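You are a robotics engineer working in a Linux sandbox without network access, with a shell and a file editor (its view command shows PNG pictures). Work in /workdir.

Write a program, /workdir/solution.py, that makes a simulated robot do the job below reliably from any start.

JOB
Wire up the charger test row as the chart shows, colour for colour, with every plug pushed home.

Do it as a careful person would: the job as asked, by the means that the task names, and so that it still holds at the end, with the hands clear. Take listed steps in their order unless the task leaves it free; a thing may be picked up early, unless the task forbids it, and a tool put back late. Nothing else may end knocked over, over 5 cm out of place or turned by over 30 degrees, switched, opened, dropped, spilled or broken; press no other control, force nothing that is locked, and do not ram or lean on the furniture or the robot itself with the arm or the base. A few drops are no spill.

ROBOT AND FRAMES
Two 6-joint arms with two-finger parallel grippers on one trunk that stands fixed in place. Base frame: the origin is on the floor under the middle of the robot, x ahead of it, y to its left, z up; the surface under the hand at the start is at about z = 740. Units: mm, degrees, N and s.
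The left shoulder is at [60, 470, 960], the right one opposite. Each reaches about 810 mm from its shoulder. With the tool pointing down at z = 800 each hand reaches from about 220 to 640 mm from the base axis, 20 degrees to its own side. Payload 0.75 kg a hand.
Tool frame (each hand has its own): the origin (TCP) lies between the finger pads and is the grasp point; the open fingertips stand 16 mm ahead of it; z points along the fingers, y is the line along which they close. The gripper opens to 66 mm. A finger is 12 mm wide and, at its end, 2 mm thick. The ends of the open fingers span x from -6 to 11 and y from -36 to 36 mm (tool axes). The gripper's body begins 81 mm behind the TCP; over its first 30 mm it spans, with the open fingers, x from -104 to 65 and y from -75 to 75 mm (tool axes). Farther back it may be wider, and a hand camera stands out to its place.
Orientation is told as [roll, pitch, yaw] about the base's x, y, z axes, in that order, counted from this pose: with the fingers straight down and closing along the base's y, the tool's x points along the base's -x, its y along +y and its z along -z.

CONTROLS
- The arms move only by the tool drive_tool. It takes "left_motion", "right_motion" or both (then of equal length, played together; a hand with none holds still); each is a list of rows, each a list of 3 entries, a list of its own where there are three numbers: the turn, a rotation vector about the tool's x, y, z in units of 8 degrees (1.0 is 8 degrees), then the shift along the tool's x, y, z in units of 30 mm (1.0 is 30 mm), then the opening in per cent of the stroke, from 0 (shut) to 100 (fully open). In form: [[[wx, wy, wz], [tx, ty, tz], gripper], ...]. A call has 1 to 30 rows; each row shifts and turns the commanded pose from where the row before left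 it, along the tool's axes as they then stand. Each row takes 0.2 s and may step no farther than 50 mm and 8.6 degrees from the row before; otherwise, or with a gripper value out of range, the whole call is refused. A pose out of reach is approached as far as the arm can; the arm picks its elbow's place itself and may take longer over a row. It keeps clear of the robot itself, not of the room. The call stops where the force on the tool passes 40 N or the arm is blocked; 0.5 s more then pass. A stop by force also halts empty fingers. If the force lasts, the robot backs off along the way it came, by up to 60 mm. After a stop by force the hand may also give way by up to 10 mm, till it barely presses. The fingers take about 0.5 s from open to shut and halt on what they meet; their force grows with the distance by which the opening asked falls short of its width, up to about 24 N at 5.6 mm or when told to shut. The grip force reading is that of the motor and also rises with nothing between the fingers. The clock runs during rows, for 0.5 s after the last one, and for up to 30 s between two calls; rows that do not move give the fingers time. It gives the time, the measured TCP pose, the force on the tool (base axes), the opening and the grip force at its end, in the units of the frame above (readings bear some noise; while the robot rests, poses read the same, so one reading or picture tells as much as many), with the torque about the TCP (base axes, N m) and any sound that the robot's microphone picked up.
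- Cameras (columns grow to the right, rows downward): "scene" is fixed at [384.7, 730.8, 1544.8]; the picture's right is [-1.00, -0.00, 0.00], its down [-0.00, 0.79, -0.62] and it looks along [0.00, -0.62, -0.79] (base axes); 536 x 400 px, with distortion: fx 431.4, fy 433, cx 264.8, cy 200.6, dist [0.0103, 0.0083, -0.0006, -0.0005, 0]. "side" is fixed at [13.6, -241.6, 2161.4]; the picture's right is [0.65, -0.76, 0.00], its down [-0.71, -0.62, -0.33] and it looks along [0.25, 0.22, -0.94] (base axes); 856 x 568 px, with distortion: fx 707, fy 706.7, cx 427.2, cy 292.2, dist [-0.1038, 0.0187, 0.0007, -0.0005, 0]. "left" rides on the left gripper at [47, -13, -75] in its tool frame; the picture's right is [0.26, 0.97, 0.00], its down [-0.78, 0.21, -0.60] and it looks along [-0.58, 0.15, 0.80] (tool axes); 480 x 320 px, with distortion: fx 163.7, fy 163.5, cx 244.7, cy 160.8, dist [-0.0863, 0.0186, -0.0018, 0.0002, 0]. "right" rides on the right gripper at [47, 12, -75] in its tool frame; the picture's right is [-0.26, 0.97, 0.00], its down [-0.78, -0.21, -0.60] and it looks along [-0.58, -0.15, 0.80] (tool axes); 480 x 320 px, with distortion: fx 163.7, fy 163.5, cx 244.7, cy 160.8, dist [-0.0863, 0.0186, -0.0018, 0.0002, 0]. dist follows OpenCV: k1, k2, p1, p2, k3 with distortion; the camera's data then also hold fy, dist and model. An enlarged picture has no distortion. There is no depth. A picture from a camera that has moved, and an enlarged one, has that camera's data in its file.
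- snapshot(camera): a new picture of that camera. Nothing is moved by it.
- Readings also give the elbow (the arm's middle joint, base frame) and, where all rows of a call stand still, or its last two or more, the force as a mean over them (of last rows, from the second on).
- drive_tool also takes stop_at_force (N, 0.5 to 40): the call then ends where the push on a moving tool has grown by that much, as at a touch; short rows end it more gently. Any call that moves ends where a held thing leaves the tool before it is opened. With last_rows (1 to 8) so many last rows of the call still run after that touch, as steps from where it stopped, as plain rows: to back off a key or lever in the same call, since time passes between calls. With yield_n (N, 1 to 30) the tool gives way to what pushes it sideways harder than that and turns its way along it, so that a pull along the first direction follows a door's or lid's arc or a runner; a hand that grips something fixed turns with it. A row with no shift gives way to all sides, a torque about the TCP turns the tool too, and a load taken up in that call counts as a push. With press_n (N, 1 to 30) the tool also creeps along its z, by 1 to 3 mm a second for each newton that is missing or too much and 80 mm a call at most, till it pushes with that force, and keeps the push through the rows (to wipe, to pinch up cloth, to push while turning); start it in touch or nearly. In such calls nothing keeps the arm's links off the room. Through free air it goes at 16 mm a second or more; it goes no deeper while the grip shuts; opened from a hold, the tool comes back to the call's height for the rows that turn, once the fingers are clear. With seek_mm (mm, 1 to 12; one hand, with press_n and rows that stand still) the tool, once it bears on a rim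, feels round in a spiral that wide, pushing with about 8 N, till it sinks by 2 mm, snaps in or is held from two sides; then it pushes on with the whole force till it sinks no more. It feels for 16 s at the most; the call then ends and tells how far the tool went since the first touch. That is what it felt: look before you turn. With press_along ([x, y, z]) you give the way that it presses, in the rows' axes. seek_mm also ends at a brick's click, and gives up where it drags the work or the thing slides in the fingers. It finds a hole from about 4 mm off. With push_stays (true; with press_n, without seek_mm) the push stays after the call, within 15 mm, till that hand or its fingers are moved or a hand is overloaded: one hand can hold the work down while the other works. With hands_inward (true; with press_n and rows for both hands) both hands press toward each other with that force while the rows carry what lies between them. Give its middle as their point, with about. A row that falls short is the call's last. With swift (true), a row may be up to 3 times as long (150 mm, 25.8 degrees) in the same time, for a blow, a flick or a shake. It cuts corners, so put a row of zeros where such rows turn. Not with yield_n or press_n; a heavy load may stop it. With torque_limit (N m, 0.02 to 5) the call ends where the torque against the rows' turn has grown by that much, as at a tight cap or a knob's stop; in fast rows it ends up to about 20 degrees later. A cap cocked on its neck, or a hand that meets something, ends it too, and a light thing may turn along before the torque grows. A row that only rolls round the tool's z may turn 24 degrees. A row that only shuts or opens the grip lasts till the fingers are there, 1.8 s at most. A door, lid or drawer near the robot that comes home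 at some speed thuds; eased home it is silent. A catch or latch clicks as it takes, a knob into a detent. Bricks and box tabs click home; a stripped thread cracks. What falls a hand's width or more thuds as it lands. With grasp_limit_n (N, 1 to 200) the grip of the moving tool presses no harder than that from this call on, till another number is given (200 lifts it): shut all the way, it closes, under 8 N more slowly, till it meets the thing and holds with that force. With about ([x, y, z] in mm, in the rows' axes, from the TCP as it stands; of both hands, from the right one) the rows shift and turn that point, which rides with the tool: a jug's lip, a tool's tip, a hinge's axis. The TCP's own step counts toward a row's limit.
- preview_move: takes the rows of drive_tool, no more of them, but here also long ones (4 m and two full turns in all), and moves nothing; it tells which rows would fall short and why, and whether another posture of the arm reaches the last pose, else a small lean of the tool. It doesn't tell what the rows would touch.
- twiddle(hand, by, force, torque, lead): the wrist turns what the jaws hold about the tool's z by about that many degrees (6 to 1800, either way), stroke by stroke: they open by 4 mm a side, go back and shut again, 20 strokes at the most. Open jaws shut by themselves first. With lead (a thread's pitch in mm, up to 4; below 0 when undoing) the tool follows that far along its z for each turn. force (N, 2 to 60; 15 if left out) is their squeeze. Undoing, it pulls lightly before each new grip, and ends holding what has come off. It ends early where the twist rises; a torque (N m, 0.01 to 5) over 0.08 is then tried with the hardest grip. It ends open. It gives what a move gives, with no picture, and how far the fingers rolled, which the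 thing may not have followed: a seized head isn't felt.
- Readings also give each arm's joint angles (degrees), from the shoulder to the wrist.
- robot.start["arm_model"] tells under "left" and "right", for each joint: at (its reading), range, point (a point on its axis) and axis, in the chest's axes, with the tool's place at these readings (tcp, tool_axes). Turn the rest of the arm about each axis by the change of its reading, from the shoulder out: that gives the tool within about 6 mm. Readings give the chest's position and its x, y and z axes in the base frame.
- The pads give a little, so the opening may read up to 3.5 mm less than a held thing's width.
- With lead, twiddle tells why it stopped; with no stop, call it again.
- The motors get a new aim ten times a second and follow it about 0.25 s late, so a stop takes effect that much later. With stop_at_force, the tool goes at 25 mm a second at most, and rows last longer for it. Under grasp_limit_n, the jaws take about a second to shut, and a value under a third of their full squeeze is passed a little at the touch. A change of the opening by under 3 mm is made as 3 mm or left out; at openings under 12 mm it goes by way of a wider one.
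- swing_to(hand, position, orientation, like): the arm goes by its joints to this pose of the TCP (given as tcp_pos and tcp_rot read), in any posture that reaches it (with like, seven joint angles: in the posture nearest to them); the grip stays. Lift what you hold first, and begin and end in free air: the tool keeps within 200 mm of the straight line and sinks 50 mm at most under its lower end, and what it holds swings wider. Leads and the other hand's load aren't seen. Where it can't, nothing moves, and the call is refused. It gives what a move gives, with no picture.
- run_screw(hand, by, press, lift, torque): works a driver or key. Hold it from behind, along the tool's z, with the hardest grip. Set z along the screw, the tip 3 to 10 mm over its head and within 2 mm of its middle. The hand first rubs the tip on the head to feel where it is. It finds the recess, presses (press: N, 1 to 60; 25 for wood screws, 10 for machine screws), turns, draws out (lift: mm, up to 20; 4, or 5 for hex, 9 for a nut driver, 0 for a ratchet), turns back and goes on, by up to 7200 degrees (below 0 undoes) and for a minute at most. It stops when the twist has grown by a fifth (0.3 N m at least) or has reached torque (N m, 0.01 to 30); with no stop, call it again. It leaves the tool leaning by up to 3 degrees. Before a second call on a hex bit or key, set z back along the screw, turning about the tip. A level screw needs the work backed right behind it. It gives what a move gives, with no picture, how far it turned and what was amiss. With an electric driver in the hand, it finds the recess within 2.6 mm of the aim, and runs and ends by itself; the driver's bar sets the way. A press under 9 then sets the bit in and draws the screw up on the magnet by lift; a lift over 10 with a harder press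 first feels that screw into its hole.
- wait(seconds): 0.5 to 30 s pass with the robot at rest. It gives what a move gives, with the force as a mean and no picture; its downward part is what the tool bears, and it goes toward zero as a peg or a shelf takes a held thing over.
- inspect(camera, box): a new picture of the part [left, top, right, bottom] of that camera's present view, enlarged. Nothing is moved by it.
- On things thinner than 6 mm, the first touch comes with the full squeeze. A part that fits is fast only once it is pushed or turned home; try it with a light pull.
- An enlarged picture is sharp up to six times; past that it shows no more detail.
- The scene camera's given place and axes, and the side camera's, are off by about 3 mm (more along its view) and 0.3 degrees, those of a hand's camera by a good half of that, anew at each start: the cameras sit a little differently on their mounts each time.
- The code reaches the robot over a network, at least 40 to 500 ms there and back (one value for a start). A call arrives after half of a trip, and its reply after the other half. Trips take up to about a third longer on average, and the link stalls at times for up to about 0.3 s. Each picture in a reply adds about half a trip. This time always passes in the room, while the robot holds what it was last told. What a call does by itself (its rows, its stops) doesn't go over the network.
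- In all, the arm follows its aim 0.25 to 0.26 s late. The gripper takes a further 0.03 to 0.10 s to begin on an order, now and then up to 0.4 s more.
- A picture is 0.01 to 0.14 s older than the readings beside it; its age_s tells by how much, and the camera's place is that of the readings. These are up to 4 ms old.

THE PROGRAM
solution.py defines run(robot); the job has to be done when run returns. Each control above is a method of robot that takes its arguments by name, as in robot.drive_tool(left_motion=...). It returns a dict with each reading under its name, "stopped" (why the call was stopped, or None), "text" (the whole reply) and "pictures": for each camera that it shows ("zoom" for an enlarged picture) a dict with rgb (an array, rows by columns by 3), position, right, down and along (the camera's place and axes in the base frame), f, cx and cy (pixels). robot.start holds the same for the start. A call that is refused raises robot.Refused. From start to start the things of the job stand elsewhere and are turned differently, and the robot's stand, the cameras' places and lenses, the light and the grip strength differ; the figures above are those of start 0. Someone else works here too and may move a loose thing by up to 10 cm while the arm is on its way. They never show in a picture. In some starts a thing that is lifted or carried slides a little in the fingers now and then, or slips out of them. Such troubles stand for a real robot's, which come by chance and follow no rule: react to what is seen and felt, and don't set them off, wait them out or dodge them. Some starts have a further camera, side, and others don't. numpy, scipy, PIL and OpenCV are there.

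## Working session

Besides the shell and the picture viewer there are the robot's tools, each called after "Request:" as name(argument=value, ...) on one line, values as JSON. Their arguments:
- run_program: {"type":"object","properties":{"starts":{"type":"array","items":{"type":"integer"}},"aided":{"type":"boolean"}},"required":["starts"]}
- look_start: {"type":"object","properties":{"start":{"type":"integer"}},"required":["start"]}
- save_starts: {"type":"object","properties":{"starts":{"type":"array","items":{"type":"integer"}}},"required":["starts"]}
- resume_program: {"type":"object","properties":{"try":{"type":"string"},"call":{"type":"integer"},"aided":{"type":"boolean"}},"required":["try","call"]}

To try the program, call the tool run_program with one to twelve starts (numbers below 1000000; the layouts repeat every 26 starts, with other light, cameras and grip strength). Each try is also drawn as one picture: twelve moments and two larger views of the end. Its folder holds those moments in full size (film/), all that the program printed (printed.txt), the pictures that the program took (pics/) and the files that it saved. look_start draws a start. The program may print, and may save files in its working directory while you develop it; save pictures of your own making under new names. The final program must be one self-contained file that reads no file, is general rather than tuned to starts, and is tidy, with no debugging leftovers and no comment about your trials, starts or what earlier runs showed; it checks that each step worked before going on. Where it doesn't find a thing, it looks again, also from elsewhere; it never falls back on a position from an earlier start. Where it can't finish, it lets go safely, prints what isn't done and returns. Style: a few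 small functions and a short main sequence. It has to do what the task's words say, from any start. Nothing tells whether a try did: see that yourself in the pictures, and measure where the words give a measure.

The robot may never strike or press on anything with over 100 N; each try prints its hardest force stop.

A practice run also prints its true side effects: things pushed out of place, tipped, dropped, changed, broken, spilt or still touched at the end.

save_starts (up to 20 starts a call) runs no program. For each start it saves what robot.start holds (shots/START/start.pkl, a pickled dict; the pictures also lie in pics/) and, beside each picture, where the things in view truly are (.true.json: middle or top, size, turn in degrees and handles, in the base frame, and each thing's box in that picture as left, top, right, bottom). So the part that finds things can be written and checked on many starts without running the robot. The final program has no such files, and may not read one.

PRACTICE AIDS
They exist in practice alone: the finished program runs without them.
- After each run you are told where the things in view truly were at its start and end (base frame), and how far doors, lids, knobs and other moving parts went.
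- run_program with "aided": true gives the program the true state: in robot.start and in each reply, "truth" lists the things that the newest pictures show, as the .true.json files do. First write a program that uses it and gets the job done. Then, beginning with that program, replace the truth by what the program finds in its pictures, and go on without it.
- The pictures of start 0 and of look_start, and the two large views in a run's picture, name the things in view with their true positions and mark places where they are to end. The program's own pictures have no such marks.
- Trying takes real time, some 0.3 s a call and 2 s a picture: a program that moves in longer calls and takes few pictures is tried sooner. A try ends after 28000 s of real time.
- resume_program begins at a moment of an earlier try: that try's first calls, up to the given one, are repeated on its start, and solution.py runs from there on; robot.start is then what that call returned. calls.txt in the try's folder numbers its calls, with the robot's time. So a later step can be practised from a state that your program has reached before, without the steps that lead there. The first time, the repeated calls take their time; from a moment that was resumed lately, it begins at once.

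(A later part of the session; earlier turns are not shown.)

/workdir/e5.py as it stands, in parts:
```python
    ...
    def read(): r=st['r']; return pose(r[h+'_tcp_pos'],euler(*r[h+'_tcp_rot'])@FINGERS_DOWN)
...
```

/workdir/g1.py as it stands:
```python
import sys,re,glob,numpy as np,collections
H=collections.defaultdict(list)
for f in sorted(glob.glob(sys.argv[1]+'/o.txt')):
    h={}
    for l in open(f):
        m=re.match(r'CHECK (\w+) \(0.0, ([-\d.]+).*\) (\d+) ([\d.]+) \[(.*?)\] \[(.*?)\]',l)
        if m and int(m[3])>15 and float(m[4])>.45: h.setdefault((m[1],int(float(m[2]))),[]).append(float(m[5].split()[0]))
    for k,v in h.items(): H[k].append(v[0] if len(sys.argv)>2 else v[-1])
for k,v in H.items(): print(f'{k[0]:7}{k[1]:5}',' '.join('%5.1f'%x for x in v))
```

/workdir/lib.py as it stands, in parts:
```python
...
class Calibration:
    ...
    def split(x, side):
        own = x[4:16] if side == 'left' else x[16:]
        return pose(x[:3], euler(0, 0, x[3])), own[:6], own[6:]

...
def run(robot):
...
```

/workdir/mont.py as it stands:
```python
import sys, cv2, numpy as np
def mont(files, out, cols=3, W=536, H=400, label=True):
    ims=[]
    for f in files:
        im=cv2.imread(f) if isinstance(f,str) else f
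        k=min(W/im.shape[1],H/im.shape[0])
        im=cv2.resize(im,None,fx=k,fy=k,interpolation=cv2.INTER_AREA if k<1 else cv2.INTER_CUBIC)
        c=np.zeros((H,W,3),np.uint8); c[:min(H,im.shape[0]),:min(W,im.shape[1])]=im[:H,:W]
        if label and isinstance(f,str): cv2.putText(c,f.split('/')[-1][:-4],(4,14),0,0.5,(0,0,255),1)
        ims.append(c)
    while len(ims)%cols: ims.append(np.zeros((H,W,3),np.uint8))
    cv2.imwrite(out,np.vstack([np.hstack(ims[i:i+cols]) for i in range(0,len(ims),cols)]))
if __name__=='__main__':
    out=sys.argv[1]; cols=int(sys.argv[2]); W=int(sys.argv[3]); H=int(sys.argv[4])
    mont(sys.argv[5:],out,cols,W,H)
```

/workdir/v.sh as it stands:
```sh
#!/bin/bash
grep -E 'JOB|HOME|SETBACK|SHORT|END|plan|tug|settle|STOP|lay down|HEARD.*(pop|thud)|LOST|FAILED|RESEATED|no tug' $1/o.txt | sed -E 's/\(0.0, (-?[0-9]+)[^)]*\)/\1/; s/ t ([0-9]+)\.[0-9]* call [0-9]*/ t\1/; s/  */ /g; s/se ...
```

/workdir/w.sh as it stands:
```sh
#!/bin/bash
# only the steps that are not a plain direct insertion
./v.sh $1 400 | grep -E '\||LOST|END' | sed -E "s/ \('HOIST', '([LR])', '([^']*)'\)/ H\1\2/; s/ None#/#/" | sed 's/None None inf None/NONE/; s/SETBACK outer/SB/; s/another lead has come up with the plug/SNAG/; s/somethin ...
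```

Request:
run_program(starts=[39,66,41,42,43,44,45,72,47,49,50,51])

```text
start 39: the program ran to its end; ended at 2377 s after 1375 calls; force stops 7, the hardest at 40 N; side effects: none; picture: runs/036_start39/film.png
truly, at the start (base frame, mm): red lead middle [514.0, 186.0, 743.0]; red plug middle [534.0, 347.0, 746.0], turned -7.0 degrees; red plug middle [493.0, 24.0, 746.0], turned 173.0 degrees; yellow lead middle [335.0, -298.0, 743.0]; yellow plug middle [349.0, -130.0, 746.0], turned -5.0 degrees; yellow plug middle [322.0, -465.0, 746.0], turned 175.0 degrees; green lead middle [313.0, -106.0, 743.0]; green plug middle [376.0, 202.0, 747.0], turned -17.0 degrees; green plug middle [261.0, -418.0, 746.0], turned 171.0 degrees; black lead middle [416.0, -129.0, 743.0]; black plug middle [435.0, 69.0, 746.0], turned -5.0 degrees; black plug middle [398.0, -327.0, 746.0], turned 175.0 degrees; blue lead middle [352.0, 97.0, 744.0]; blue plug middle [428.0, 399.0, 746.0], turned -14.0 degrees; blue plug middle [263.0, -201.0, 746.0], turned 172.0 degrees; white lead middle [355.0, 179.0, 743.0]
truly, at the end (base frame, mm): red lead middle [463.0, 218.0, 758.0]; red plug middle [539.0, 144.0, 774.0], turned -95.0 degrees; red plug middle [552.0, 269.0, 770.0], turned -96.0 degrees; yellow lead middle [443.0, 39.0, 760.0]; yellow plug middle [535.0, 105.0, 774.0], turned -96.0 degrees; yellow plug middle [518.0, -46.0, 770.0], turned -99.0 degrees; green lead middle [385.0, -136.0, 753.0]; green plug middle [531.0, 65.0, 775.0], turned -95.0 degrees; green plug middle [486.0, -363.0, 770.0], turned -97.0 degrees; black lead middle [422.0, -65.0, 756.0]; black plug middle [527.0, 25.0, 774.0], turned -94.0 degrees; black plug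 middle [506.0, -174.0, 774.0], turned -96.0 degrees; blue lead middle [404.0, 15.0, 761.0]; blue plug middle [547.0, 215.0, 808.0], turned -96.0 degrees; blue plug middle [501.0, -214.0, 774.0], turned -96.0 degrees; white lead middle [426.0, -165.0, 769.0]

start 66: the program ran to its end; ended at 2316 s after 1283 calls; force stops 6, the hardest at 40 N; side effects: none; picture: runs/036_start66/film.png
truly, at the start (base frame, mm): red lead middle [536.0, 357.0, 743.0]; red plug middle [573.0, 516.0, 746.0], turned -13.0 degrees; red plug middle [499.0, 198.0, 746.0], turned 167.0 degrees; yellow lead middle [417.0, -156.0, 743.0]; yellow plug middle [411.0, 12.0, 746.0], turned -6.0 degrees; yellow plug middle [433.0, -323.0, 746.0], turned -177.0 degrees; green lead middle [367.0, 43.0, 742.0]; green plug middle [396.0, 357.0, 746.0], turned -5.0 degrees; green plug middle [338.0, -272.0, 746.0], turned 175.0 degrees; black lead middle [448.0, 144.0, 743.0]; black plug middle [469.0, 341.0, 746.0], turned -5.0 degrees; black plug middle [429.0, -53.0, 746.0], turned 176.0 degrees; blue lead middle [356.0, 200.0, 742.0]; blue plug middle [406.0, 511.0, 746.0], turned -9.0 degrees; blue plug middle [306.0, -112.0, 746.0], turned 171.0 degrees; white lead middle [455.0, 309.0, 743.0]
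truly, at the end (base frame, mm): red lead middle [510.0, 358.0, 759.0]; red plug middle [602.0, 418.0, 770.0], turned -93.0 degrees; red plug middle [589.0, 294.0, 774.0], turned -96.0 degrees; yellow lead middle [493.0, 187.0, 761.0]; yellow plug middle [569.0, 102.0, 770.0], turned -95.0 degrees; yellow plug middle [585.0, 254.0, 775.0], turned -95.0 degrees; green lead middle [434.0, 11.0, 753.0]; green plug middle [581.0, 215.0, 774.0], turned -95.0 degrees; green plug middle [536.0, -213.0, 770.0], turned -97.0 degrees; black lead middle [472.0, 87.0, 756.0]; black plug middle [577.0, 175.0, 774.0], turned -95.0 degrees; black plug middle [555.0, -23.0, 774.0], turned -98.0 degrees; blue lead middle [454.0, 165.0, 762.0]; blue plug middle [596.0, 365.0, 808.0], turned -96.0 degrees; blue plug middle [551.0, -63.0, 775.0], turned -97.0 degrees; white lead middle [475.0, -15.0, 772.0]

start 41: the program ran to its end; ended at 2265 s after 1399 calls; force stops 0; side effects: none; picture: runs/036_start41/film.png
truly, at the start (base frame, mm): red lead middle [423.0, 151.0, 743.0]; red plug middle [433.0, 314.0, 746.0], turned -4.0 degrees; red plug middle [413.0, -12.0, 746.0], turned 176.0 degrees; yellow lead middle [285.0, -305.0, 743.0]; yellow plug middle [334.0, -145.0, 746.0], turned -11.0 degrees; yellow plug middle [261.0, -466.0, 746.0], turned -170.0 degrees; green lead middle [284.0, -118.0, 743.0]; green plug middle [272.0, 197.0, 746.0], turned 3.0 degrees; green plug middle [301.0, -432.0, 746.0], turned -173.0 degrees; black lead middle [400.0, -132.0, 743.0]; black plug middle [456.0, 59.0, 746.0], turned -16.0 degrees; black plug middle [345.0, -323.0, 746.0], turned 164.0 degrees; blue lead middle [234.0, 83.0, 742.0]; blue plug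 middle [260.0, 398.0, 746.0], turned -5.0 degrees; blue plug middle [209.0, -231.0, 746.0], turned 175.0 degrees; white lead middle [311.0, 114.0, 743.0]
truly, at the end (base frame, mm): red lead middle [412.0, 219.0, 763.0]; red plug middle [489.0, 145.0, 775.0], turned -96.0 degrees; red plug middle [502.0, 269.0, 771.0], turned -96.0 degrees; yellow lead middle [395.0, 36.0, 760.0]; yellow plug middle [484.0, 105.0, 774.0], turned -95.0 degrees; yellow plug middle [469.0, -47.0, 770.0], turned -96.0 degrees; green lead middle [336.0, -130.0, 757.0]; green plug middle [481.0, 65.0, 775.0], turned -96.0 degrees; green plug middle [436.0, -363.0, 771.0], turned -97.0 degrees; black lead middle [371.0, -71.0, 759.0]; black plug middle [476.0, 25.0, 775.0], turned 27.0 degrees; black plug middle [456.0, -173.0, 774.0], turned 90.0 degrees; blue lead middle [353.0, 14.0, 762.0]; blue plug middle [497.0, 215.0, 808.0], turned -96.0 degrees; blue plug middle [451.0, -214.0, 775.0], turned -96.0 degrees; white lead middle [377.0, -179.0, 773.0]

start 42: the program ran to its end; ended at 2374 s after 1547 calls; force stops 18, the hardest at 42 N; side effects: none; picture: runs/036_start42/film.png
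truly, at the start (base frame, mm): red lead middle [485.0, 193.0, 743.0]; red plug middle [526.0, 351.0, 746.0], turned -16.0 degrees; red plug middle [442.0, 35.0, 746.0], turned 162.0 degrees; yellow lead middle [331.0, -337.0, 743.0]; yellow plug middle [333.0, -170.0, 746.0], turned -1.0 degrees; yellow plug middle [326.0, -505.0, 746.0], turned 175.0 degrees; green lead middle [394.0, -123.0, 743.0]; green plug middle [472.0, 182.0, 746.0], turned -15.0 degrees; green plug middle [316.0, -427.0, 746.0], turned 173.0 degrees; black lead middle [372.0, -68.0, 745.0]; black plug middle [409.0, 126.0, 746.0], turned -8.0 degrees; black plug middle [306.0, -254.0, 747.0], turned 148.0 degrees; blue lead middle [252.0, -161.0, 742.0]; blue plug middle [257.0, 155.0, 746.0], turned -1.0 degrees; blue plug middle [247.0, -476.0, 746.0], turned 179.0 degrees; white lead middle [397.0, 126.0, 743.0]
truly, at the end (base frame, mm): red lead middle [413.0, 168.0, 757.0]; red plug middle [489.0, 94.0, 774.0], turned -95.0 degrees; red plug middle [502.0, 219.0, 770.0], turned -95.0 degrees; yellow lead middle [393.0, -12.0, 757.0]; yellow plug middle [485.0, 54.0, 774.0], turned -94.0 degrees; yellow plug middle [469.0, -97.0, 770.0], turned -97.0 degrees; green lead middle [338.0, -183.0, 751.0]; green plug middle [436.0, -414.0, 769.0], turned -97.0 degrees; green plug middle [480.0, 14.0, 774.0], turned -93.0 degrees; black lead middle [373.0, -116.0, 755.0]; black plug middle [456.0, -224.0, 774.0], turned -96.0 degrees; black plug middle [477.0, -25.0, 774.0], turned -95.0 degrees; blue lead middle [353.0, -41.0, 761.0]; blue plug middle [496.0, 165.0, 808.0], turned -95.0 degrees; blue plug middle [451.0, -263.0, 774.0], turned -97.0 degrees; white lead middle [376.0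, -215.0, 771.0]

start 43: the program ran to its end; ended at 2059 s after 1317 calls; force stops 12, the hardest at 41 N; side effects: none; picture: runs/036_start43/film.png
truly, at the start (base frame, mm): red lead middle [471.0, 199.0, 744.0]; red plug middle [446.0, 360.0, 747.0], turned 6.0 degrees; red plug middle [519.0, 45.0, 746.0], turned -153.0 degrees; yellow lead middle [356.0, -262.0, 743.0]; yellow plug middle [371.0, -94.0, 746.0], turned -6.0 degrees; yellow plug middle [343.0, -429.0, 746.0], turned 175.0 degrees; green lead middle [375.0, -47.0, 742.0]; green plug middle [363.0, 268.0, 746.0], turned 1.0 degrees; green plug middle [381.0, -362.0, 746.0], turned -178.0 degrees; black lead middle [457.0, -52.0, 743.0]; black plug middle [517.0, 138.0, 746.0], turned -17.0 degrees; black plug middle [397.0, -241.0, 746.0], turned 163.0 degrees; blue lead middle [293.0, -118.0, 742.0]; blue plug middle [310.0, 197.0, 746.0], turned -3.0 degrees; blue plug middle [276.0, -433.0, 746.0], turned 177.0 degrees; white lead middle [443.0, 254.0, 743.0]
truly, at the end (base frame, mm): red lead middle [463.0, 218.0, 757.0]; red plug middle [539.0, 144.0, 774.0], turned -95.0 degrees; red plug middle [552.0, 269.0, 770.0], turned -96.0 degrees; yellow lead middle [444.0, 37.0, 757.0]; yellow plug middle [519.0, -47.0, 770.0], turned -96.0 degrees; yellow plug middle [535.0, 105.0, 774.0], turned -95.0 degrees; green lead middle [385.0, -141.0, 751.0]; green plug middle [486.0, -364.0, 770.0], turned -96.0 degrees; green plug middle [530.0, 65.0, 774.0], turned -96.0 degrees; black lead middle [422.0, -64.0, 755.0]; black plug middle [506.0, -173.0, 773.0], turned -97.0 degrees; black plug middle [527.0, 25.0, 774.0], turned -94.0 degrees; blue lead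 middle [404.0, 13.0, 760.0]; blue plug middle [546.0, 215.0, 808.0], turned -96.0 degrees; blue plug middle [501.0, -213.0, 773.0], turned -96.0 degrees; white lead middle [425.0, -164.0, 769.0]

start 44: the program ran to its end; ended at 2847 s after 1446 calls; force stops 1, the hardest at 40 N; side effects: none; picture: runs/036_start44/film.png
truly, at the start (base frame, mm): red lead middle [445.0, 126.0, 743.0]; red plug middle [453.0, 289.0, 746.0], turned -3.0 degrees; red plug middle [437.0, -37.0, 746.0], turned 177.0 degrees; yellow lead middle [372.0, -254.0, 743.0]; yellow plug middle [329.0, -91.0, 746.0], turned 14.0 degrees; yellow plug middle [412.0, -417.0, 746.0], turned -166.0 degrees; green lead middle [276.0, 36.0, 742.0]; green plug middle [308.0, 348.0, 746.0], turned 1.0 degrees; green plug middle [249.0, -277.0, 746.0], turned 175.0 degrees; black lead middle [340.0, 87.0, 744.0]; black plug middle [381.0, 280.0, 746.0], turned -6.0 degrees; black plug middle [268.0, -97.0, 746.0], turned 156.0 degrees; blue lead middle [296.0, -28.0, 743.0]; blue plug middle [275.0, 284.0, 746.0], turned -5.0 degrees; blue plug middle [314.0, -341.0, 746.0], turned -175.0 degrees; white lead middle [331.0, 164.0, 743.0]
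truly, at the end (base frame, mm): red lead middle [414.0, 269.0, 756.0]; red plug middle [489.0, 194.0, 774.0], turned -96.0 degrees; red plug middle [502.0, 319.0, 770.0], turned -96.0 degrees; yellow lead middle [394.0, 88.0, 757.0]; yellow plug middle [485.0, 155.0, 774.0], turned -96.0 degrees; yellow plug middle [469.0, 3.0, 770.0], turned -97.0 degrees; green lead middle [337.0, -82.0, 751.0]; green plug middle [481.0, 115.0, 774.0], turned -95.0 degrees; green plug middle [436.0, -313.0, 770.0], turned -97.0 degrees; black lead middle [372.0, -14.0, 756.0]; black plug middle [456.0, -123.0, 774.0], turned -97.0 degrees; black plug middle [477.0, 75.0, 774.0], turned -95.0 degrees; blue lead middle [363.0, 54.0, 762.0]; blue plug middle [451.0, -164.0, 774.0], turned -97.0 degrees; blue plug middle [497.0, 265.0, 808.0], turned -96.0 degrees; white lead middle [376.0, -124.0, 770.0]

start 45: the program ran to its end; ended at 1905 s after 1229 calls; force stops 0; side effects: none; picture: runs/036_start45/film.png
truly, at the start (base frame, mm): red lead middle [500.0, 148.0, 743.0]; red plug middle [546.0, 304.0, 746.0], turned -16.0 degrees; red plug middle [453.0, -9.0, 746.0], turned 164.0 degrees; yellow lead middle [443.0, -343.0, 743.0]; yellow plug middle [423.0, -176.0, 746.0], turned 7.0 degrees; yellow plug middle [463.0, -510.0, 746.0], turned -173.0 degrees; green lead middle [356.0, -177.0, 742.0]; green plug middle [330.0, 136.0, 746.0], turned 5.0 degrees; green plug middle [375.0, -492.0, 746.0], turned -176.0 degrees; black lead middle [485.0, -57.0, 743.0]; black plug middle [523.0, 138.0, 746.0], turned -16.0 degrees; black plug middle [461.0, -254.0, 746.0], turned 174.0 degrees; blue lead middle [300.0, 89.0, 742.0]; blue plug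 middle [326.0, 403.0, 746.0], turned -5.0 degrees; blue plug middle [274.0, -225.0, 746.0], turned 175.0 degrees; white lead middle [405.0, 216.0, 743.0]
truly, at the end (base frame, mm): red lead middle [463.0, 218.0, 757.0]; red plug middle [552.0, 269.0, 770.0], turned -95.0 degrees; red plug middle [539.0, 144.0, 774.0], turned -96.0 degrees; yellow lead middle [445.0, 41.0, 756.0]; yellow plug middle [535.0, 105.0, 774.0], turned -97.0 degrees; yellow plug middle [519.0, -47.0, 770.0], turned -97.0 degrees; green lead middle [384.0, -138.0, 751.0]; green plug middle [531.0, 65.0, 774.0], turned -95.0 degrees; green plug middle [486.0, -363.0, 770.0], turned -97.0 degrees; black lead middle [422.0, -65.0, 756.0]; black plug middle [506.0, -174.0, 774.0], turned -96.0 degrees; black plug middle [527.0, 25.0, 774.0], turned -95.0 degrees; blue lead middle [403.0, 11.0, 761.0]; blue plug middle [546.0, 215.0, 807.0], turned -96.0 degrees; blue plug middle [501.0, -213.0, 774.0], turned -97.0 degrees; white lead middle [425.0, -166.0, 771.0]

start 72: the program ran to its end; ended at 2627 s after 1397 calls; force stops 6, the hardest at 40 N; side effects: none; picture: runs/036_start72/film.png
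truly, at the start (base frame, mm): red lead middle [491.0, 114.0, 743.0]; red plug middle [532.0, 272.0, 746.0], turned -15.0 degrees; red plug middle [450.0, -44.0, 746.0], turned 165.0 degrees; yellow lead middle [335.0, -321.0, 743.0]; yellow plug middle [331.0, -153.0, 746.0], turned 4.0 degrees; yellow plug middle [322.0, -488.0, 746.0], turned 172.0 degrees; green lead middle [375.0, -251.0, 742.0]; green plug middle [348.0, 63.0, 746.0], turned 5.0 degrees; green plug middle [403.0, -565.0, 746.0], turned -175.0 degrees; black lead middle [413.0, -26.0, 743.0]; black plug middle [444.0, 170.0, 746.0], turned -9.0 degrees; black plug middle [393.0, -223.0, 746.0], turned 179.0 degrees; blue lead middle [289.0, -45.0, 742.0]; blue plug middle [312.0, 269.0, 746.0], turned -4.0 degrees; blue plug middle [267.0, -360.0, 746.0], turned 176.0 degrees; white lead middle [365.0, 80.0, 743.0]
truly, at the end (base frame, mm): red lead middle [463.0, 169.0, 759.0]; red plug middle [552.0, 219.0, 770.0], turned -96.0 degrees; red plug middle [539.0, 94.0, 774.0], turned -96.0 degrees; yellow lead middle [453.0, -37.0, 756.0]; yellow plug middle [535.0, 54.0, 774.0], turned -95.0 degrees; yellow plug middle [519.0, -97.0, 770.0], turned -96.0 degrees; green lead middle [385.0, -189.0, 752.0]; green plug middle [486.0, -413.0, 770.0], turned -97.0 degrees; green plug middle [531.0, 16.0, 774.0], turned -98.0 degrees; black lead middle [422.0, -116.0, 756.0]; black plug middle [506.0, -223.0, 774.0], turned -97.0 degrees; black plug middle [526.0, -26.0, 774.0], turned -93.0 degrees; blue lead middle [404.0, -41.0, 762.0]; blue plug middle [546.0, 165.0, 808.0], turned -95.0 degrees; blue plug middle [501.0, -263.0, 774.0], turned -97.0 degrees; white lead middle [425.0, -216.0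, 774.0]

start 47: the program ran to its end; ended at 2560 s after 1487 calls; force stops 5, the hardest at 40 N; side effects: none; picture: runs/036_start47/film.png
truly, at the start (base frame, mm): red lead middle [456.0, 270.0, 743.0]; red plug middle [462.0, 434.0, 746.0], turned -2.0 degrees; red plug middle [450.0, 107.0, 746.0], turned 175.0 degrees; yellow lead middle [315.0, -208.0, 743.0]; yellow plug middle [325.0, -40.0, 746.0], turned -4.0 degrees; yellow plug middle [304.0, -376.0, 746.0], turned 176.0 degrees; green lead middle [257.0, -51.0, 742.0]; green plug middle [265.0, 264.0, 746.0], turned -1.0 degrees; green plug middle [249.0, -367.0, 746.0], turned 179.0 degrees; black lead middle [425.0, 50.0, 743.0]; black plug middle [446.0, 247.0, 746.0], turned -8.0 degrees; black plug middle [404.0, -148.0, 746.0], turned 174.0 degrees; blue lead middle [219.0, 27.0, 742.0]; blue plug middle [247.0, 341.0, 746.0], turned -5.0 degrees; blue plug middle [192.0, -287.0, 746.0], turned 175.0 degrees; white lead middle [306.0, 240.0, 743.0]
truly, at the end (base frame, mm): red lead middle [413.0, 319.0, 757.0]; red plug middle [489.0, 245.0, 773.0], turned -96.0 degrees; red plug middle [502.0, 369.0, 770.0], turned -96.0 degrees; yellow lead middle [394.0, 138.0, 758.0]; yellow plug middle [469.0, 53.0, 770.0], turned -96.0 degrees; green lead middle [335.0, -35.0, 751.0]; green plug middle [481.0, 165.0, 774.0], turned -95.0 degrees; green plug middle [436.0, -263.0, 770.0], turned -97.0 degrees; black lead middle [372.0, 35.0, 757.0]; black plug middle [456.0, -74.0, 774.0], turned -96.0 degrees; black plug middle [477.0, 125.0, 773.0], turned -95.0 degrees; blue lead middle [353.0, 114.0, 762.0]; blue plug middle [451.0, -113.0, 775.0], turned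 -97.0 degrees; blue plug middle [497.0, 315.0, 808.0], turned -96.0 degrees; white lead middle [376.0, -65.0, 772.0]; white plug middle [447.0, -153.0, 774.0], turned -96.0 degrees

start 49: the program ran to its end; ended at 2356 s after 1314 calls; force stops 2, the hardest at 40 N; side effects: none; picture: runs/036_start49/film.png
truly, at the start (base frame, mm): red lead middle [511.0, 122.0, 743.0]; red plug middle [535.0, 284.0, 746.0], turned -8.0 degrees; red plug middle [487.0, -39.0, 746.0], turned 172.0 degrees; yellow lead middle [433.0, -348.0, 743.0]; yellow plug middle [488.0, -189.0, 746.0], turned -19.0 degrees; yellow plug middle [378.0, -507.0, 746.0], turned 161.0 degrees; green lead middle [360.0, -108.0, 742.0]; green plug middle [416.0, 201.0, 746.0], turned -9.0 degrees; green plug middle [309.0, -419.0, 746.0], turned 170.0 degrees; black lead middle [366.0, 50.0, 744.0]; black plug middle [358.0, 248.0, 746.0], turned 4.0 degrees; black plug middle [362.0, -149.0, 746.0], turned 176.0 degrees; blue lead middle [288.0, 72.0, 742.0]; blue plug middle [305.0, 387.0, 746.0], turned -3.0 degrees; blue plug middle [271.0, -243.0, 746.0], turned 177.0 degrees; white lead middle [398.0, 208.0, 743.0]
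truly, at the end (base frame, mm): red lead middle [464.0, 221.0, 760.0]; red plug middle [552.0, 269.0, 770.0], turned -97.0 degrees; red plug middle [539.0, 144.0, 774.0], turned -95.0 degrees; yellow lead middle [444.0, 37.0, 755.0]; yellow plug middle [519.0, -47.0, 769.0], turned -96.0 degrees; yellow plug middle [535.0, 105.0, 774.0], turned -95.0 degrees; green lead middle [388.0, -137.0, 752.0]; green plug middle [486.0, -364.0, 770.0], turned -96.0 degrees; green plug middle [531.0, 66.0, 775.0], turned -98.0 degrees; black lead middle [423.0, -64.0, 756.0]; black plug middle [506.0, -174.0, 774.0], turned -96.0 degrees; black plug middle [527.0, 25.0, 774.0], turned -96.0 degrees; blue lead middle [404.0, 10.0, 762.0]; blue plug middle [547.0, 215.0, 808.0], turned -96.0 degrees; blue plug middle [501.0, -213.0, 774.0], turned -97.0 degrees; white lead middle [425.0, -165.0, 771.0]

start 50: the program ran to its end; ended at 2178 s after 1476 calls; force stops 6, the hardest at 40 N; side effects: none; picture: runs/036_start50/film.png
truly, at the start (base frame, mm): red lead middle [484.0, 160.0, 743.0]; red plug middle [513.0, 320.0, 746.0], turned -8.0 degrees; red plug middle [452.0, 0.0, 746.0], turned 169.0 degrees; yellow lead middle [342.0, -262.0, 743.0]; yellow plug middle [345.0, -94.0, 746.0], turned -1.0 degrees; yellow plug middle [339.0, -430.0, 746.0], turned 179.0 degrees; green lead middle [303.0, -147.0, 743.0]; green plug middle [316.0, 167.0, 747.0], turned 0.0 degrees; green plug middle [289.0, -462.0, 746.0], turned 178.0 degrees; black lead middle [453.0, -82.0, 743.0]; black plug middle [503.0, 110.0, 746.0], turned -13.0 degrees; black plug middle [405.0, -275.0, 746.0], turned 166.0 degrees; blue lead middle [315.0, 72.0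, 743.0]; blue plug middle [377.0, 380.0, 746.0], turned -11.0 degrees; blue plug middle [258.0, -234.0, 746.0], turned 178.0 degrees; white lead middle [430.0, 254.0, 743.0]
truly, at the end (base frame, mm): red lead middle [461.0, 212.0, 756.0]; red plug middle [552.0, 268.0, 769.0], turned -94.0 degrees; red plug middle [539.0, 144.0, 774.0], turned -96.0 degrees; yellow lead middle [443.0, 39.0, 761.0]; yellow plug middle [535.0, 105.0, 774.0], turned -96.0 degrees; yellow plug middle [519.0, -46.0, 770.0], turned -100.0 degrees; green lead middle [384.0, -136.0, 753.0]; green plug middle [531.0, 65.0, 774.0], turned -95.0 degrees; green plug middle [486.0, -363.0, 770.0], turned -97.0 degrees; black lead middle [422.0, -65.0, 755.0]; black plug middle [506.0, -173.0, 773.0], turned -97.0 degrees; black plug middle [527.0, 25.0, 774.0], turned -96.0 degrees; blue lead middle [404.0, 15.0, 761.0]; blue plug middle [547.0, 215.0, 808.0], turned -96.0 degrees; blue plug middle [501.0, -213.0, 774.0], turned -97.0 degrees; white lead middle [426.0, -165.0, 769.0]

start 51: the program ran to its end; ended at 2456 s after 1494 calls; force stops 13, the hardest at 40 N; side effects: none; picture: runs/036_start51/film.png
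truly, at the start (base frame, mm): red lead middle [471.0, 219.0, 744.0]; red plug middle [486.0, 381.0, 746.0], turned 0.0 degrees; red plug middle [430.0, 62.0, 746.0], turned 160.0 degrees; yellow lead middle [365.0, -228.0, 743.0]; yellow plug middle [367.0, -60.0, 746.0], turned -1.0 degrees; yellow plug middle [363.0, -396.0, 746.0], turned 179.0 degrees; green lead middle [332.0, 6.0, 742.0]; green plug middle [352.0, 321.0, 746.0], turned -3.0 degrees; green plug middle [313.0, -309.0, 746.0], turned 177.0 degrees; black lead middle [501.0, 6.0, 743.0]; black plug middle [523.0, 203.0, 746.0], turned -7.0 degrees; black plug middle [473.0, -190.0, 746.0], turned 172.0 degrees; blue lead middle [267.0, 38.0, 742.0]; blue plug middle [304.0, 351.0, 746.0], turned -7.0 degrees; blue plug middle [229.0, -275.0, 746.0], turned 173.0 degrees; white lead middle [460.0, 130.0, 743.0]
truly, at the end (base frame, mm): red lead middle [462.0, 269.0, 761.0]; red plug middle [552.0, 319.0, 771.0], turned -96.0 degrees; red plug middle [539.0, 195.0, 774.0], turned -96.0 degrees; yellow lead middle [466.0, 57.0, 768.0]; yellow plug middle [519.0, 4.0, 770.0], turned 80.0 degrees; yellow plug middle [535.0, 155.0, 774.0], turned -94.0 degrees; green lead middle [385.0, -87.0, 751.0]; green plug middle [530.0, 114.0, 774.0], turned -94.0 degrees; green plug middle [486.0, -314.0, 769.0], turned -97.0 degrees; black lead middle [425.0, -7.0, 763.0]; black plug middle [506.0, -123.0, 774.0], turned 24.0 degrees; black plug middle [527.0, 75.0, 774.0], turned 53.0 degrees; blue lead middle [402.0, 64.0, 761.0]; blue plug middle [546.0, 265.0, 807.0], turned -95.0 degrees; blue plug middle [501.0, -163.0, 774.0], turned -97.0 degrees; white lead middle [427.0, -108.0, 773.0]
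```

```bash
cd /workdir; grep -H '^END' runs/036*/o.txt | cut -c6-120; python3 g1.py 'runs/036*'; for s in 39 66 42 43 44 51 50; do echo == $s; ./w.sh runs/036_start$s 150 | grep -v 'no tug' | grep -E 'F\||LOST|SB|POP|SETB|turn|THUD|NONE' ; done
```

```text
036_start39/o.txt:END 14 {} real 1318.269100189209
036_start41/o.txt:END 14 {} real 1307.2345333099365
036_start42/o.txt:END 14 {} real 1358.8308007717133
036_start43/o.txt:END 14 {} real 1194.7713341712952
036_start44/o.txt:END 14 {} real 1458.7019283771515
036_start45/o.txt:END 14 {} real 1083.3754999637604
036_start47/o.txt:END 14 {} real 1371.5133957862854
036_start49/o.txt:END 14 {} real 1274.3779108524323
036_start50/o.txt:END 14 {} real 1323.5580704212189
036_start51/o.txt:END 14 {} real 1377.7871580123901
036_start66/o.txt:END 14 {} real 1287.0400292873383
036_start72/o.txt:END 14 {} real 1343.0053191184998
green   -292  -0.2  -0.4  -0.5  -0.3  -0.2  -0.4  -0.3  -0.3  -0.3  -0.4  -0.5  -0.2
orange  -346   0.4  -0.3   0.4  -1.1   0.1  -0.6   0.2   0.3  -0.2   0.1   0.1   0.4
black    -99   0.0  -0.1  -0.1  -0.3  -0.1   0.0  -0.2  -0.1  -0.6  -0.5  -0.3  -0.1
blue    -139   0.2   0.2  -0.0  -0.1   0.2   0.1   0.0   0.2   0.0   0.1   0.5   0.2
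white   -179  -0.2  -0.2  -0.1  -0.3  -0.6   0.1  -0.2  -0.1  -0.1  -1.2  -0.1   0.0
orange  -219   0.2  -0.1  -1.2   0.3   0.1  -0.8  -0.0   0.1   0.1   0.0   0.2   0.3
yellow    27  -0.8  -0.5  -0.3   0.2   0.4   0.2   0.1   0.1  -0.5   0.1  -0.8   0.3
white    -27  -0.1   0.5  -0.0  -0.3  -0.1   0.0  -0.1  -0.1   0.0  -0.3  -0.5   0.0
red      219   0.1  -0.2   0.3  -0.1  -0.1   0.2  -0.3   0.4  -0.2   0.5   0.2  -0.0
yellow   179  -0.1  -0.7  -0.8  -0.1  -0.2   0.3  -0.2  -0.2  -0.1  -0.3  -0.0  -0.3
green    139   0.2  -0.3  -0.7  -0.5  -0.2  -0.1   0.0   0.5   0.2  -0.4   0.5   0.2
black     99   0.3  -0.2   0.3   0.4  -0.2   0.2  -0.4   0.3   0.4   0.2   0.5  -0.2
red      346   0.0   0.4  -0.1  -0.3  -0.6  -0.1  -0.7  -0.1  -0.3  -0.0  -0.3  -0.2
blue     292   0.7   0.5   0.1   0.4   0.8   0.1   0.6   0.6   0.5  -0.3   0.6   0.7
== 39
white -27 [-152 76 -70] HR[-75 46 90]#0 t862|stg R cl 6 2|SB SNAG
yellow 27 [-174 -59 -80]#0 t1538|ins L|settle -1|F|F|HOME
LOST black 99 -1
black 99 [-14 101 2]#1 t2308|ins L r 7|F|F|F|F|F|RESEATED
== 66
black -99 [-137 -141 -90] HL[-52 -163 -80]#0 t394|ins L cl 1 0|F|HOME
red 346 [-103 463 70]#0 t1272|ins L r 6|F|HOME
blue -139 [-251 -217 -90]#0 t2138|ins R|settle -0|F|F|F|F|HOME
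== 42
red 219 [-1 481 80] HL[-60 163 -90]#0 t431|ins L|SETBACK the plug has shifted in the fingers|lay [-100 140 0]
green 139 [-131 -321 -100] HR[-135 201 90]#0 t1393|stg R cl 23 24|tug [-123 -269 84] R 0 by [-31 115 0]|POP
LOST orange -346 False
LOST orange -219 -1
LOST yellow 179 -1
yellow 179 [-14 179 2]#1 t1447|ins L r 19 cl 5 0|F|F|F|F|F|F|F|F|F|RESEATED
orange -219 [-14 -215 -15]#1 t1483|stg R|F|F|F|F|F|RESEATED
blue -139 [-158 -323 -50]#2 t2099|ins R|F|HOME
LOST orange -219 -2
orange -219 [-15 -217 -11]#2 t2310|stg R cl 12 0|F|F|F|RESEATED
== 43
yellow 179 [-149 -371 -90] HR[-75 222 90]#0 t271|stg R|lay [-120 120 30] tw 0|SB the hand is held back
orange -346 [-84 -489 -60]#0 t703|ins R|F|F|F|F|F|F|HOME
white -27 [-155 152 -100] HR[-61 65 70]#0 t1085|stg R cl 1 0|SETBACK the hand is held back|lay [-200 -40 -90]
green 139 [-117 -298 -80] HR[-135 201 90]#0 t1465|stg R|POP|lay [-180 160 60]
LOST orange -346 -2
LOST orange -219 False
orange -346 [-15 -342 -11]#1 t1551|ins R|F|F|F|F|F|F|RESEATED
== 44
yellow 27 [-107 -78 -70]#0 t596|ins L|F|HOME
black -99 [-129 294 90] HL[-52 -163 -80]#0 t781|stg L|lay [-100 -80 -60] tw 1|SB the hand is held back
== 51
white -27 [-167 61 80]#0 t455|ins R|F|F|F|F|F|F|F|F|HOME
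black -99 [-36 -169 -90]#0 t873|NONE r 11 cl 0 2|tug [-41 -96 84] R 2 by [-121 70 0]|POP
LOST white -179 -1
LOST white -27 False
white -179 [-14 -177 -8]#2 t940|stg R cl 12 0|F|F|RESEATED
white -27 [-97 -14 20]#2 t1028|ins R|F|F|HOME
black -99 [-50 -195 -60]#1 t1325|NONE r -17 cl 0 12|tug [-77 -147 -60] R 0 by [0 60 0]
yellow 27 [-98 138 0]#1 t1801|ins L r 44 cl 1 0|settle -1|F|HOME
== 50
black 99 [-102 -210 -100] HR[-52 163 80]#0 t317|ins R cl 1 0|POP|F|HOME
LOST black 99 False
black 99 [-99 63 10]#2 t578|ins L|F|HOME
white -27 [-153 152 -90] HR[-75 46 90]#0 t967|stg R|SETBACK the hand is held back|lay [-120 -60 -90]
white -27 [-110 -58 -80] HR[-105 106 90]#1 t1065|ins R r 7|F|HOME
white -179 [-110 -272 -70]#0 t1227|ins R|SB SNAG
yellow 27 [-173 -70 -90]#0 t1563|ins L|F|HOME
blue 292 [-198 438 80]#0 t1916|ins L|F|F|HOME
```

```bash
cd /workdir && grep -E 'CHECK orange|HEARD pop|RESEATED|LOST|HOME orange' runs/036_start43/o.txt | cut -c1-140; echo; grep -E 'CHECK orange|HEARD pop|RESEATED|LOST|HOME orange' runs/036_start42/o.txt | cut -c1-140; echo; grep -E 'CHECK white|HEARD pop|RESEATED|LOST|HOME white' runs/036_start51/o.txt | cut -c1-140; python3 - <<'E'
import re,subprocess
fs=[]
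for s,k in ((43,'orange (0.0, -346'),(42,'orange (0.0, -219'),(51,'white (0.0, -179')):
    L=open(f'runs/036_start{s}/o.txt').read().split('\n'); i=max(i for i,l in enumerate(L) if l.startswith('CHECK '+k))
    d=next(re.search(r'\[(d\d+)\]',l)[1] for l in L[i::-1] if re.search(r'\[(d\d+)\]',l)); fs.append(f'runs/036_start{s}/{d}_survey.jpg')
subprocess.run(['python3','mont.py','m.png','3','660','440',*fs])
E
```

```text
HOME orange (0.0, -346.0, 68.0)
HOME orange (0.0, -219.5, 33.9)
  HEARD pop right 1496.8
CHECK orange (0.0, -346.0, 68.0) 53 0.95 [-1.83  3.12 -0.49] [ -2.    0.1 -10.9]
CHECK orange (0.0, -346.0, 68.0) 49 0.84 [-2.06  3.07  0.  ] [ -1.9   1.5 -11. ]
LOST orange (0.0, -346.0, 68.0) -2.1
CHECK orange (0.0, -219.5, 33.9) 0 0.0 [ 0. -0. -0.] [0. 0. 0.]
CHECK orange (0.0, -219.5, 33.9) 0 0.0 [ 0. -0. -0.] [0. 0. 0.]
LOST orange (0.0, -219.5, 33.9) False
RESEATED orange (0.0, -346.0, 68.0)
HOME orange (0.0, -219.5, 33.9)
CHECK orange (0.0, -346.0, 68.0) 52 0.93 [-1.15  1.6  -1.1 ] [ 1.1  0.3 -6. ]
CHECK orange (0.0, -219.5, 33.9) 55 0.96 [ 0.33 -1.55 -1.51] [-0.1 -1.  -0.3]

HOME orange (0.0, -219.5, 33.9)
HOME orange (0.0, -346.0, 68.0)
  HEARD pop right 1414.6
CHECK orange (0.0, -346.0, 68.0) 0 0.0 [-0. -0. -0.] [0. 0. 0.]
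CHECK orange (0.0, -346.0, 68.0) 0 0.0 [ 0.  0. -0.] [0. 0. 0.]
LOST orange (0.0, -346.0, 68.0) False
CHECK orange (0.0, -219.5, 33.9) 52 0.84 [-1.38  2.78 -2.92] [ -6.4 -17.1 -14. ]
CHECK orange (0.0, -219.5, 33.9) 53 0.85 [-1.9   3.75 -1.5 ] [  1.5  -0.2 -15.3]
LOST orange (0.0, -219.5, 33.9) -1.9
LOST yellow (0.0, 179.5, 33.9) -1.4
RESEATED yellow (0.0, 179.5, 33.9)
RESEATED orange (0.0, -219.5, 33.9)
HOME orange (0.0, -346.0, 68.0)
CHECK orange (0.0, -219.5, 33.9) 48 0.86 [-2.3   2.08 -1.13] [ -2.9   0.4 -12.7]
CHECK orange (0.0, -219.5, 33.9) 53 0.85 [-2.29  2.52 -1.54] [  0.3  -0.5 -11.6]
LOST orange (0.0, -219.5, 33.9) -2.3
CHECK orange (0.0, -346.0, 68.0) 53 0.95 [ 0.29 -0.01 -0.79] [-1.8 -0.1 -0.7]
RESEATED orange (0.0, -219.5, 33.9)
CHECK orange (0.0, -346.0, 68.0) 53 0.95 [ 0.36 -0.06 -0.87] [-1.3  0.1 -0.8]
CHECK orange (0.0, -219.5, 33.9) 49 0.88 [-1.19  1.37 -1.08] [  0.5   0.1 -10. ]

HOME white (0.0, -179.5, 33.9)
HOME white (0.0, -27.0, 68.0)
  HEARD pop right 908.2
CHECK white (0.0, -179.5, 33.9) 54 0.96 [-0.94  2.3  -1.  ] [-0.5  0.4 -8.2]
CHECK white (0.0, -179.5, 33.9) 55 0.89 [-1.05  2.2   0.02] [-1.8  0.1 -8.5]
LOST white (0.0, -179.5, 33.9) -1.0
CHECK white (0.0, -27.0, 68.0) 7 0.13 [-4.61  0.    0.03] [-0.5 -0.   0.2]
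CHECK white (0.0, -27.0, 68.0) 8 0.14 [-4.39  2.14  0.06] [-0.8 -0.  -0.2]
LOST white (0.0, -27.0, 68.0) False
RESEATED white (0.0, -179.5, 33.9)
HOME white (0.0, -27.0, 68.0)
CHECK white (0.0, -179.5, 33.9) 57 1.0 [-1.16 -0.09 -1.21] [ 1.1 -1.4 -2. ]
CHECK white (0.0, -27.0, 68.0) 49 0.92 [-0.28  0.63 -0.39] [-1.4  1.3 -0.5]
```

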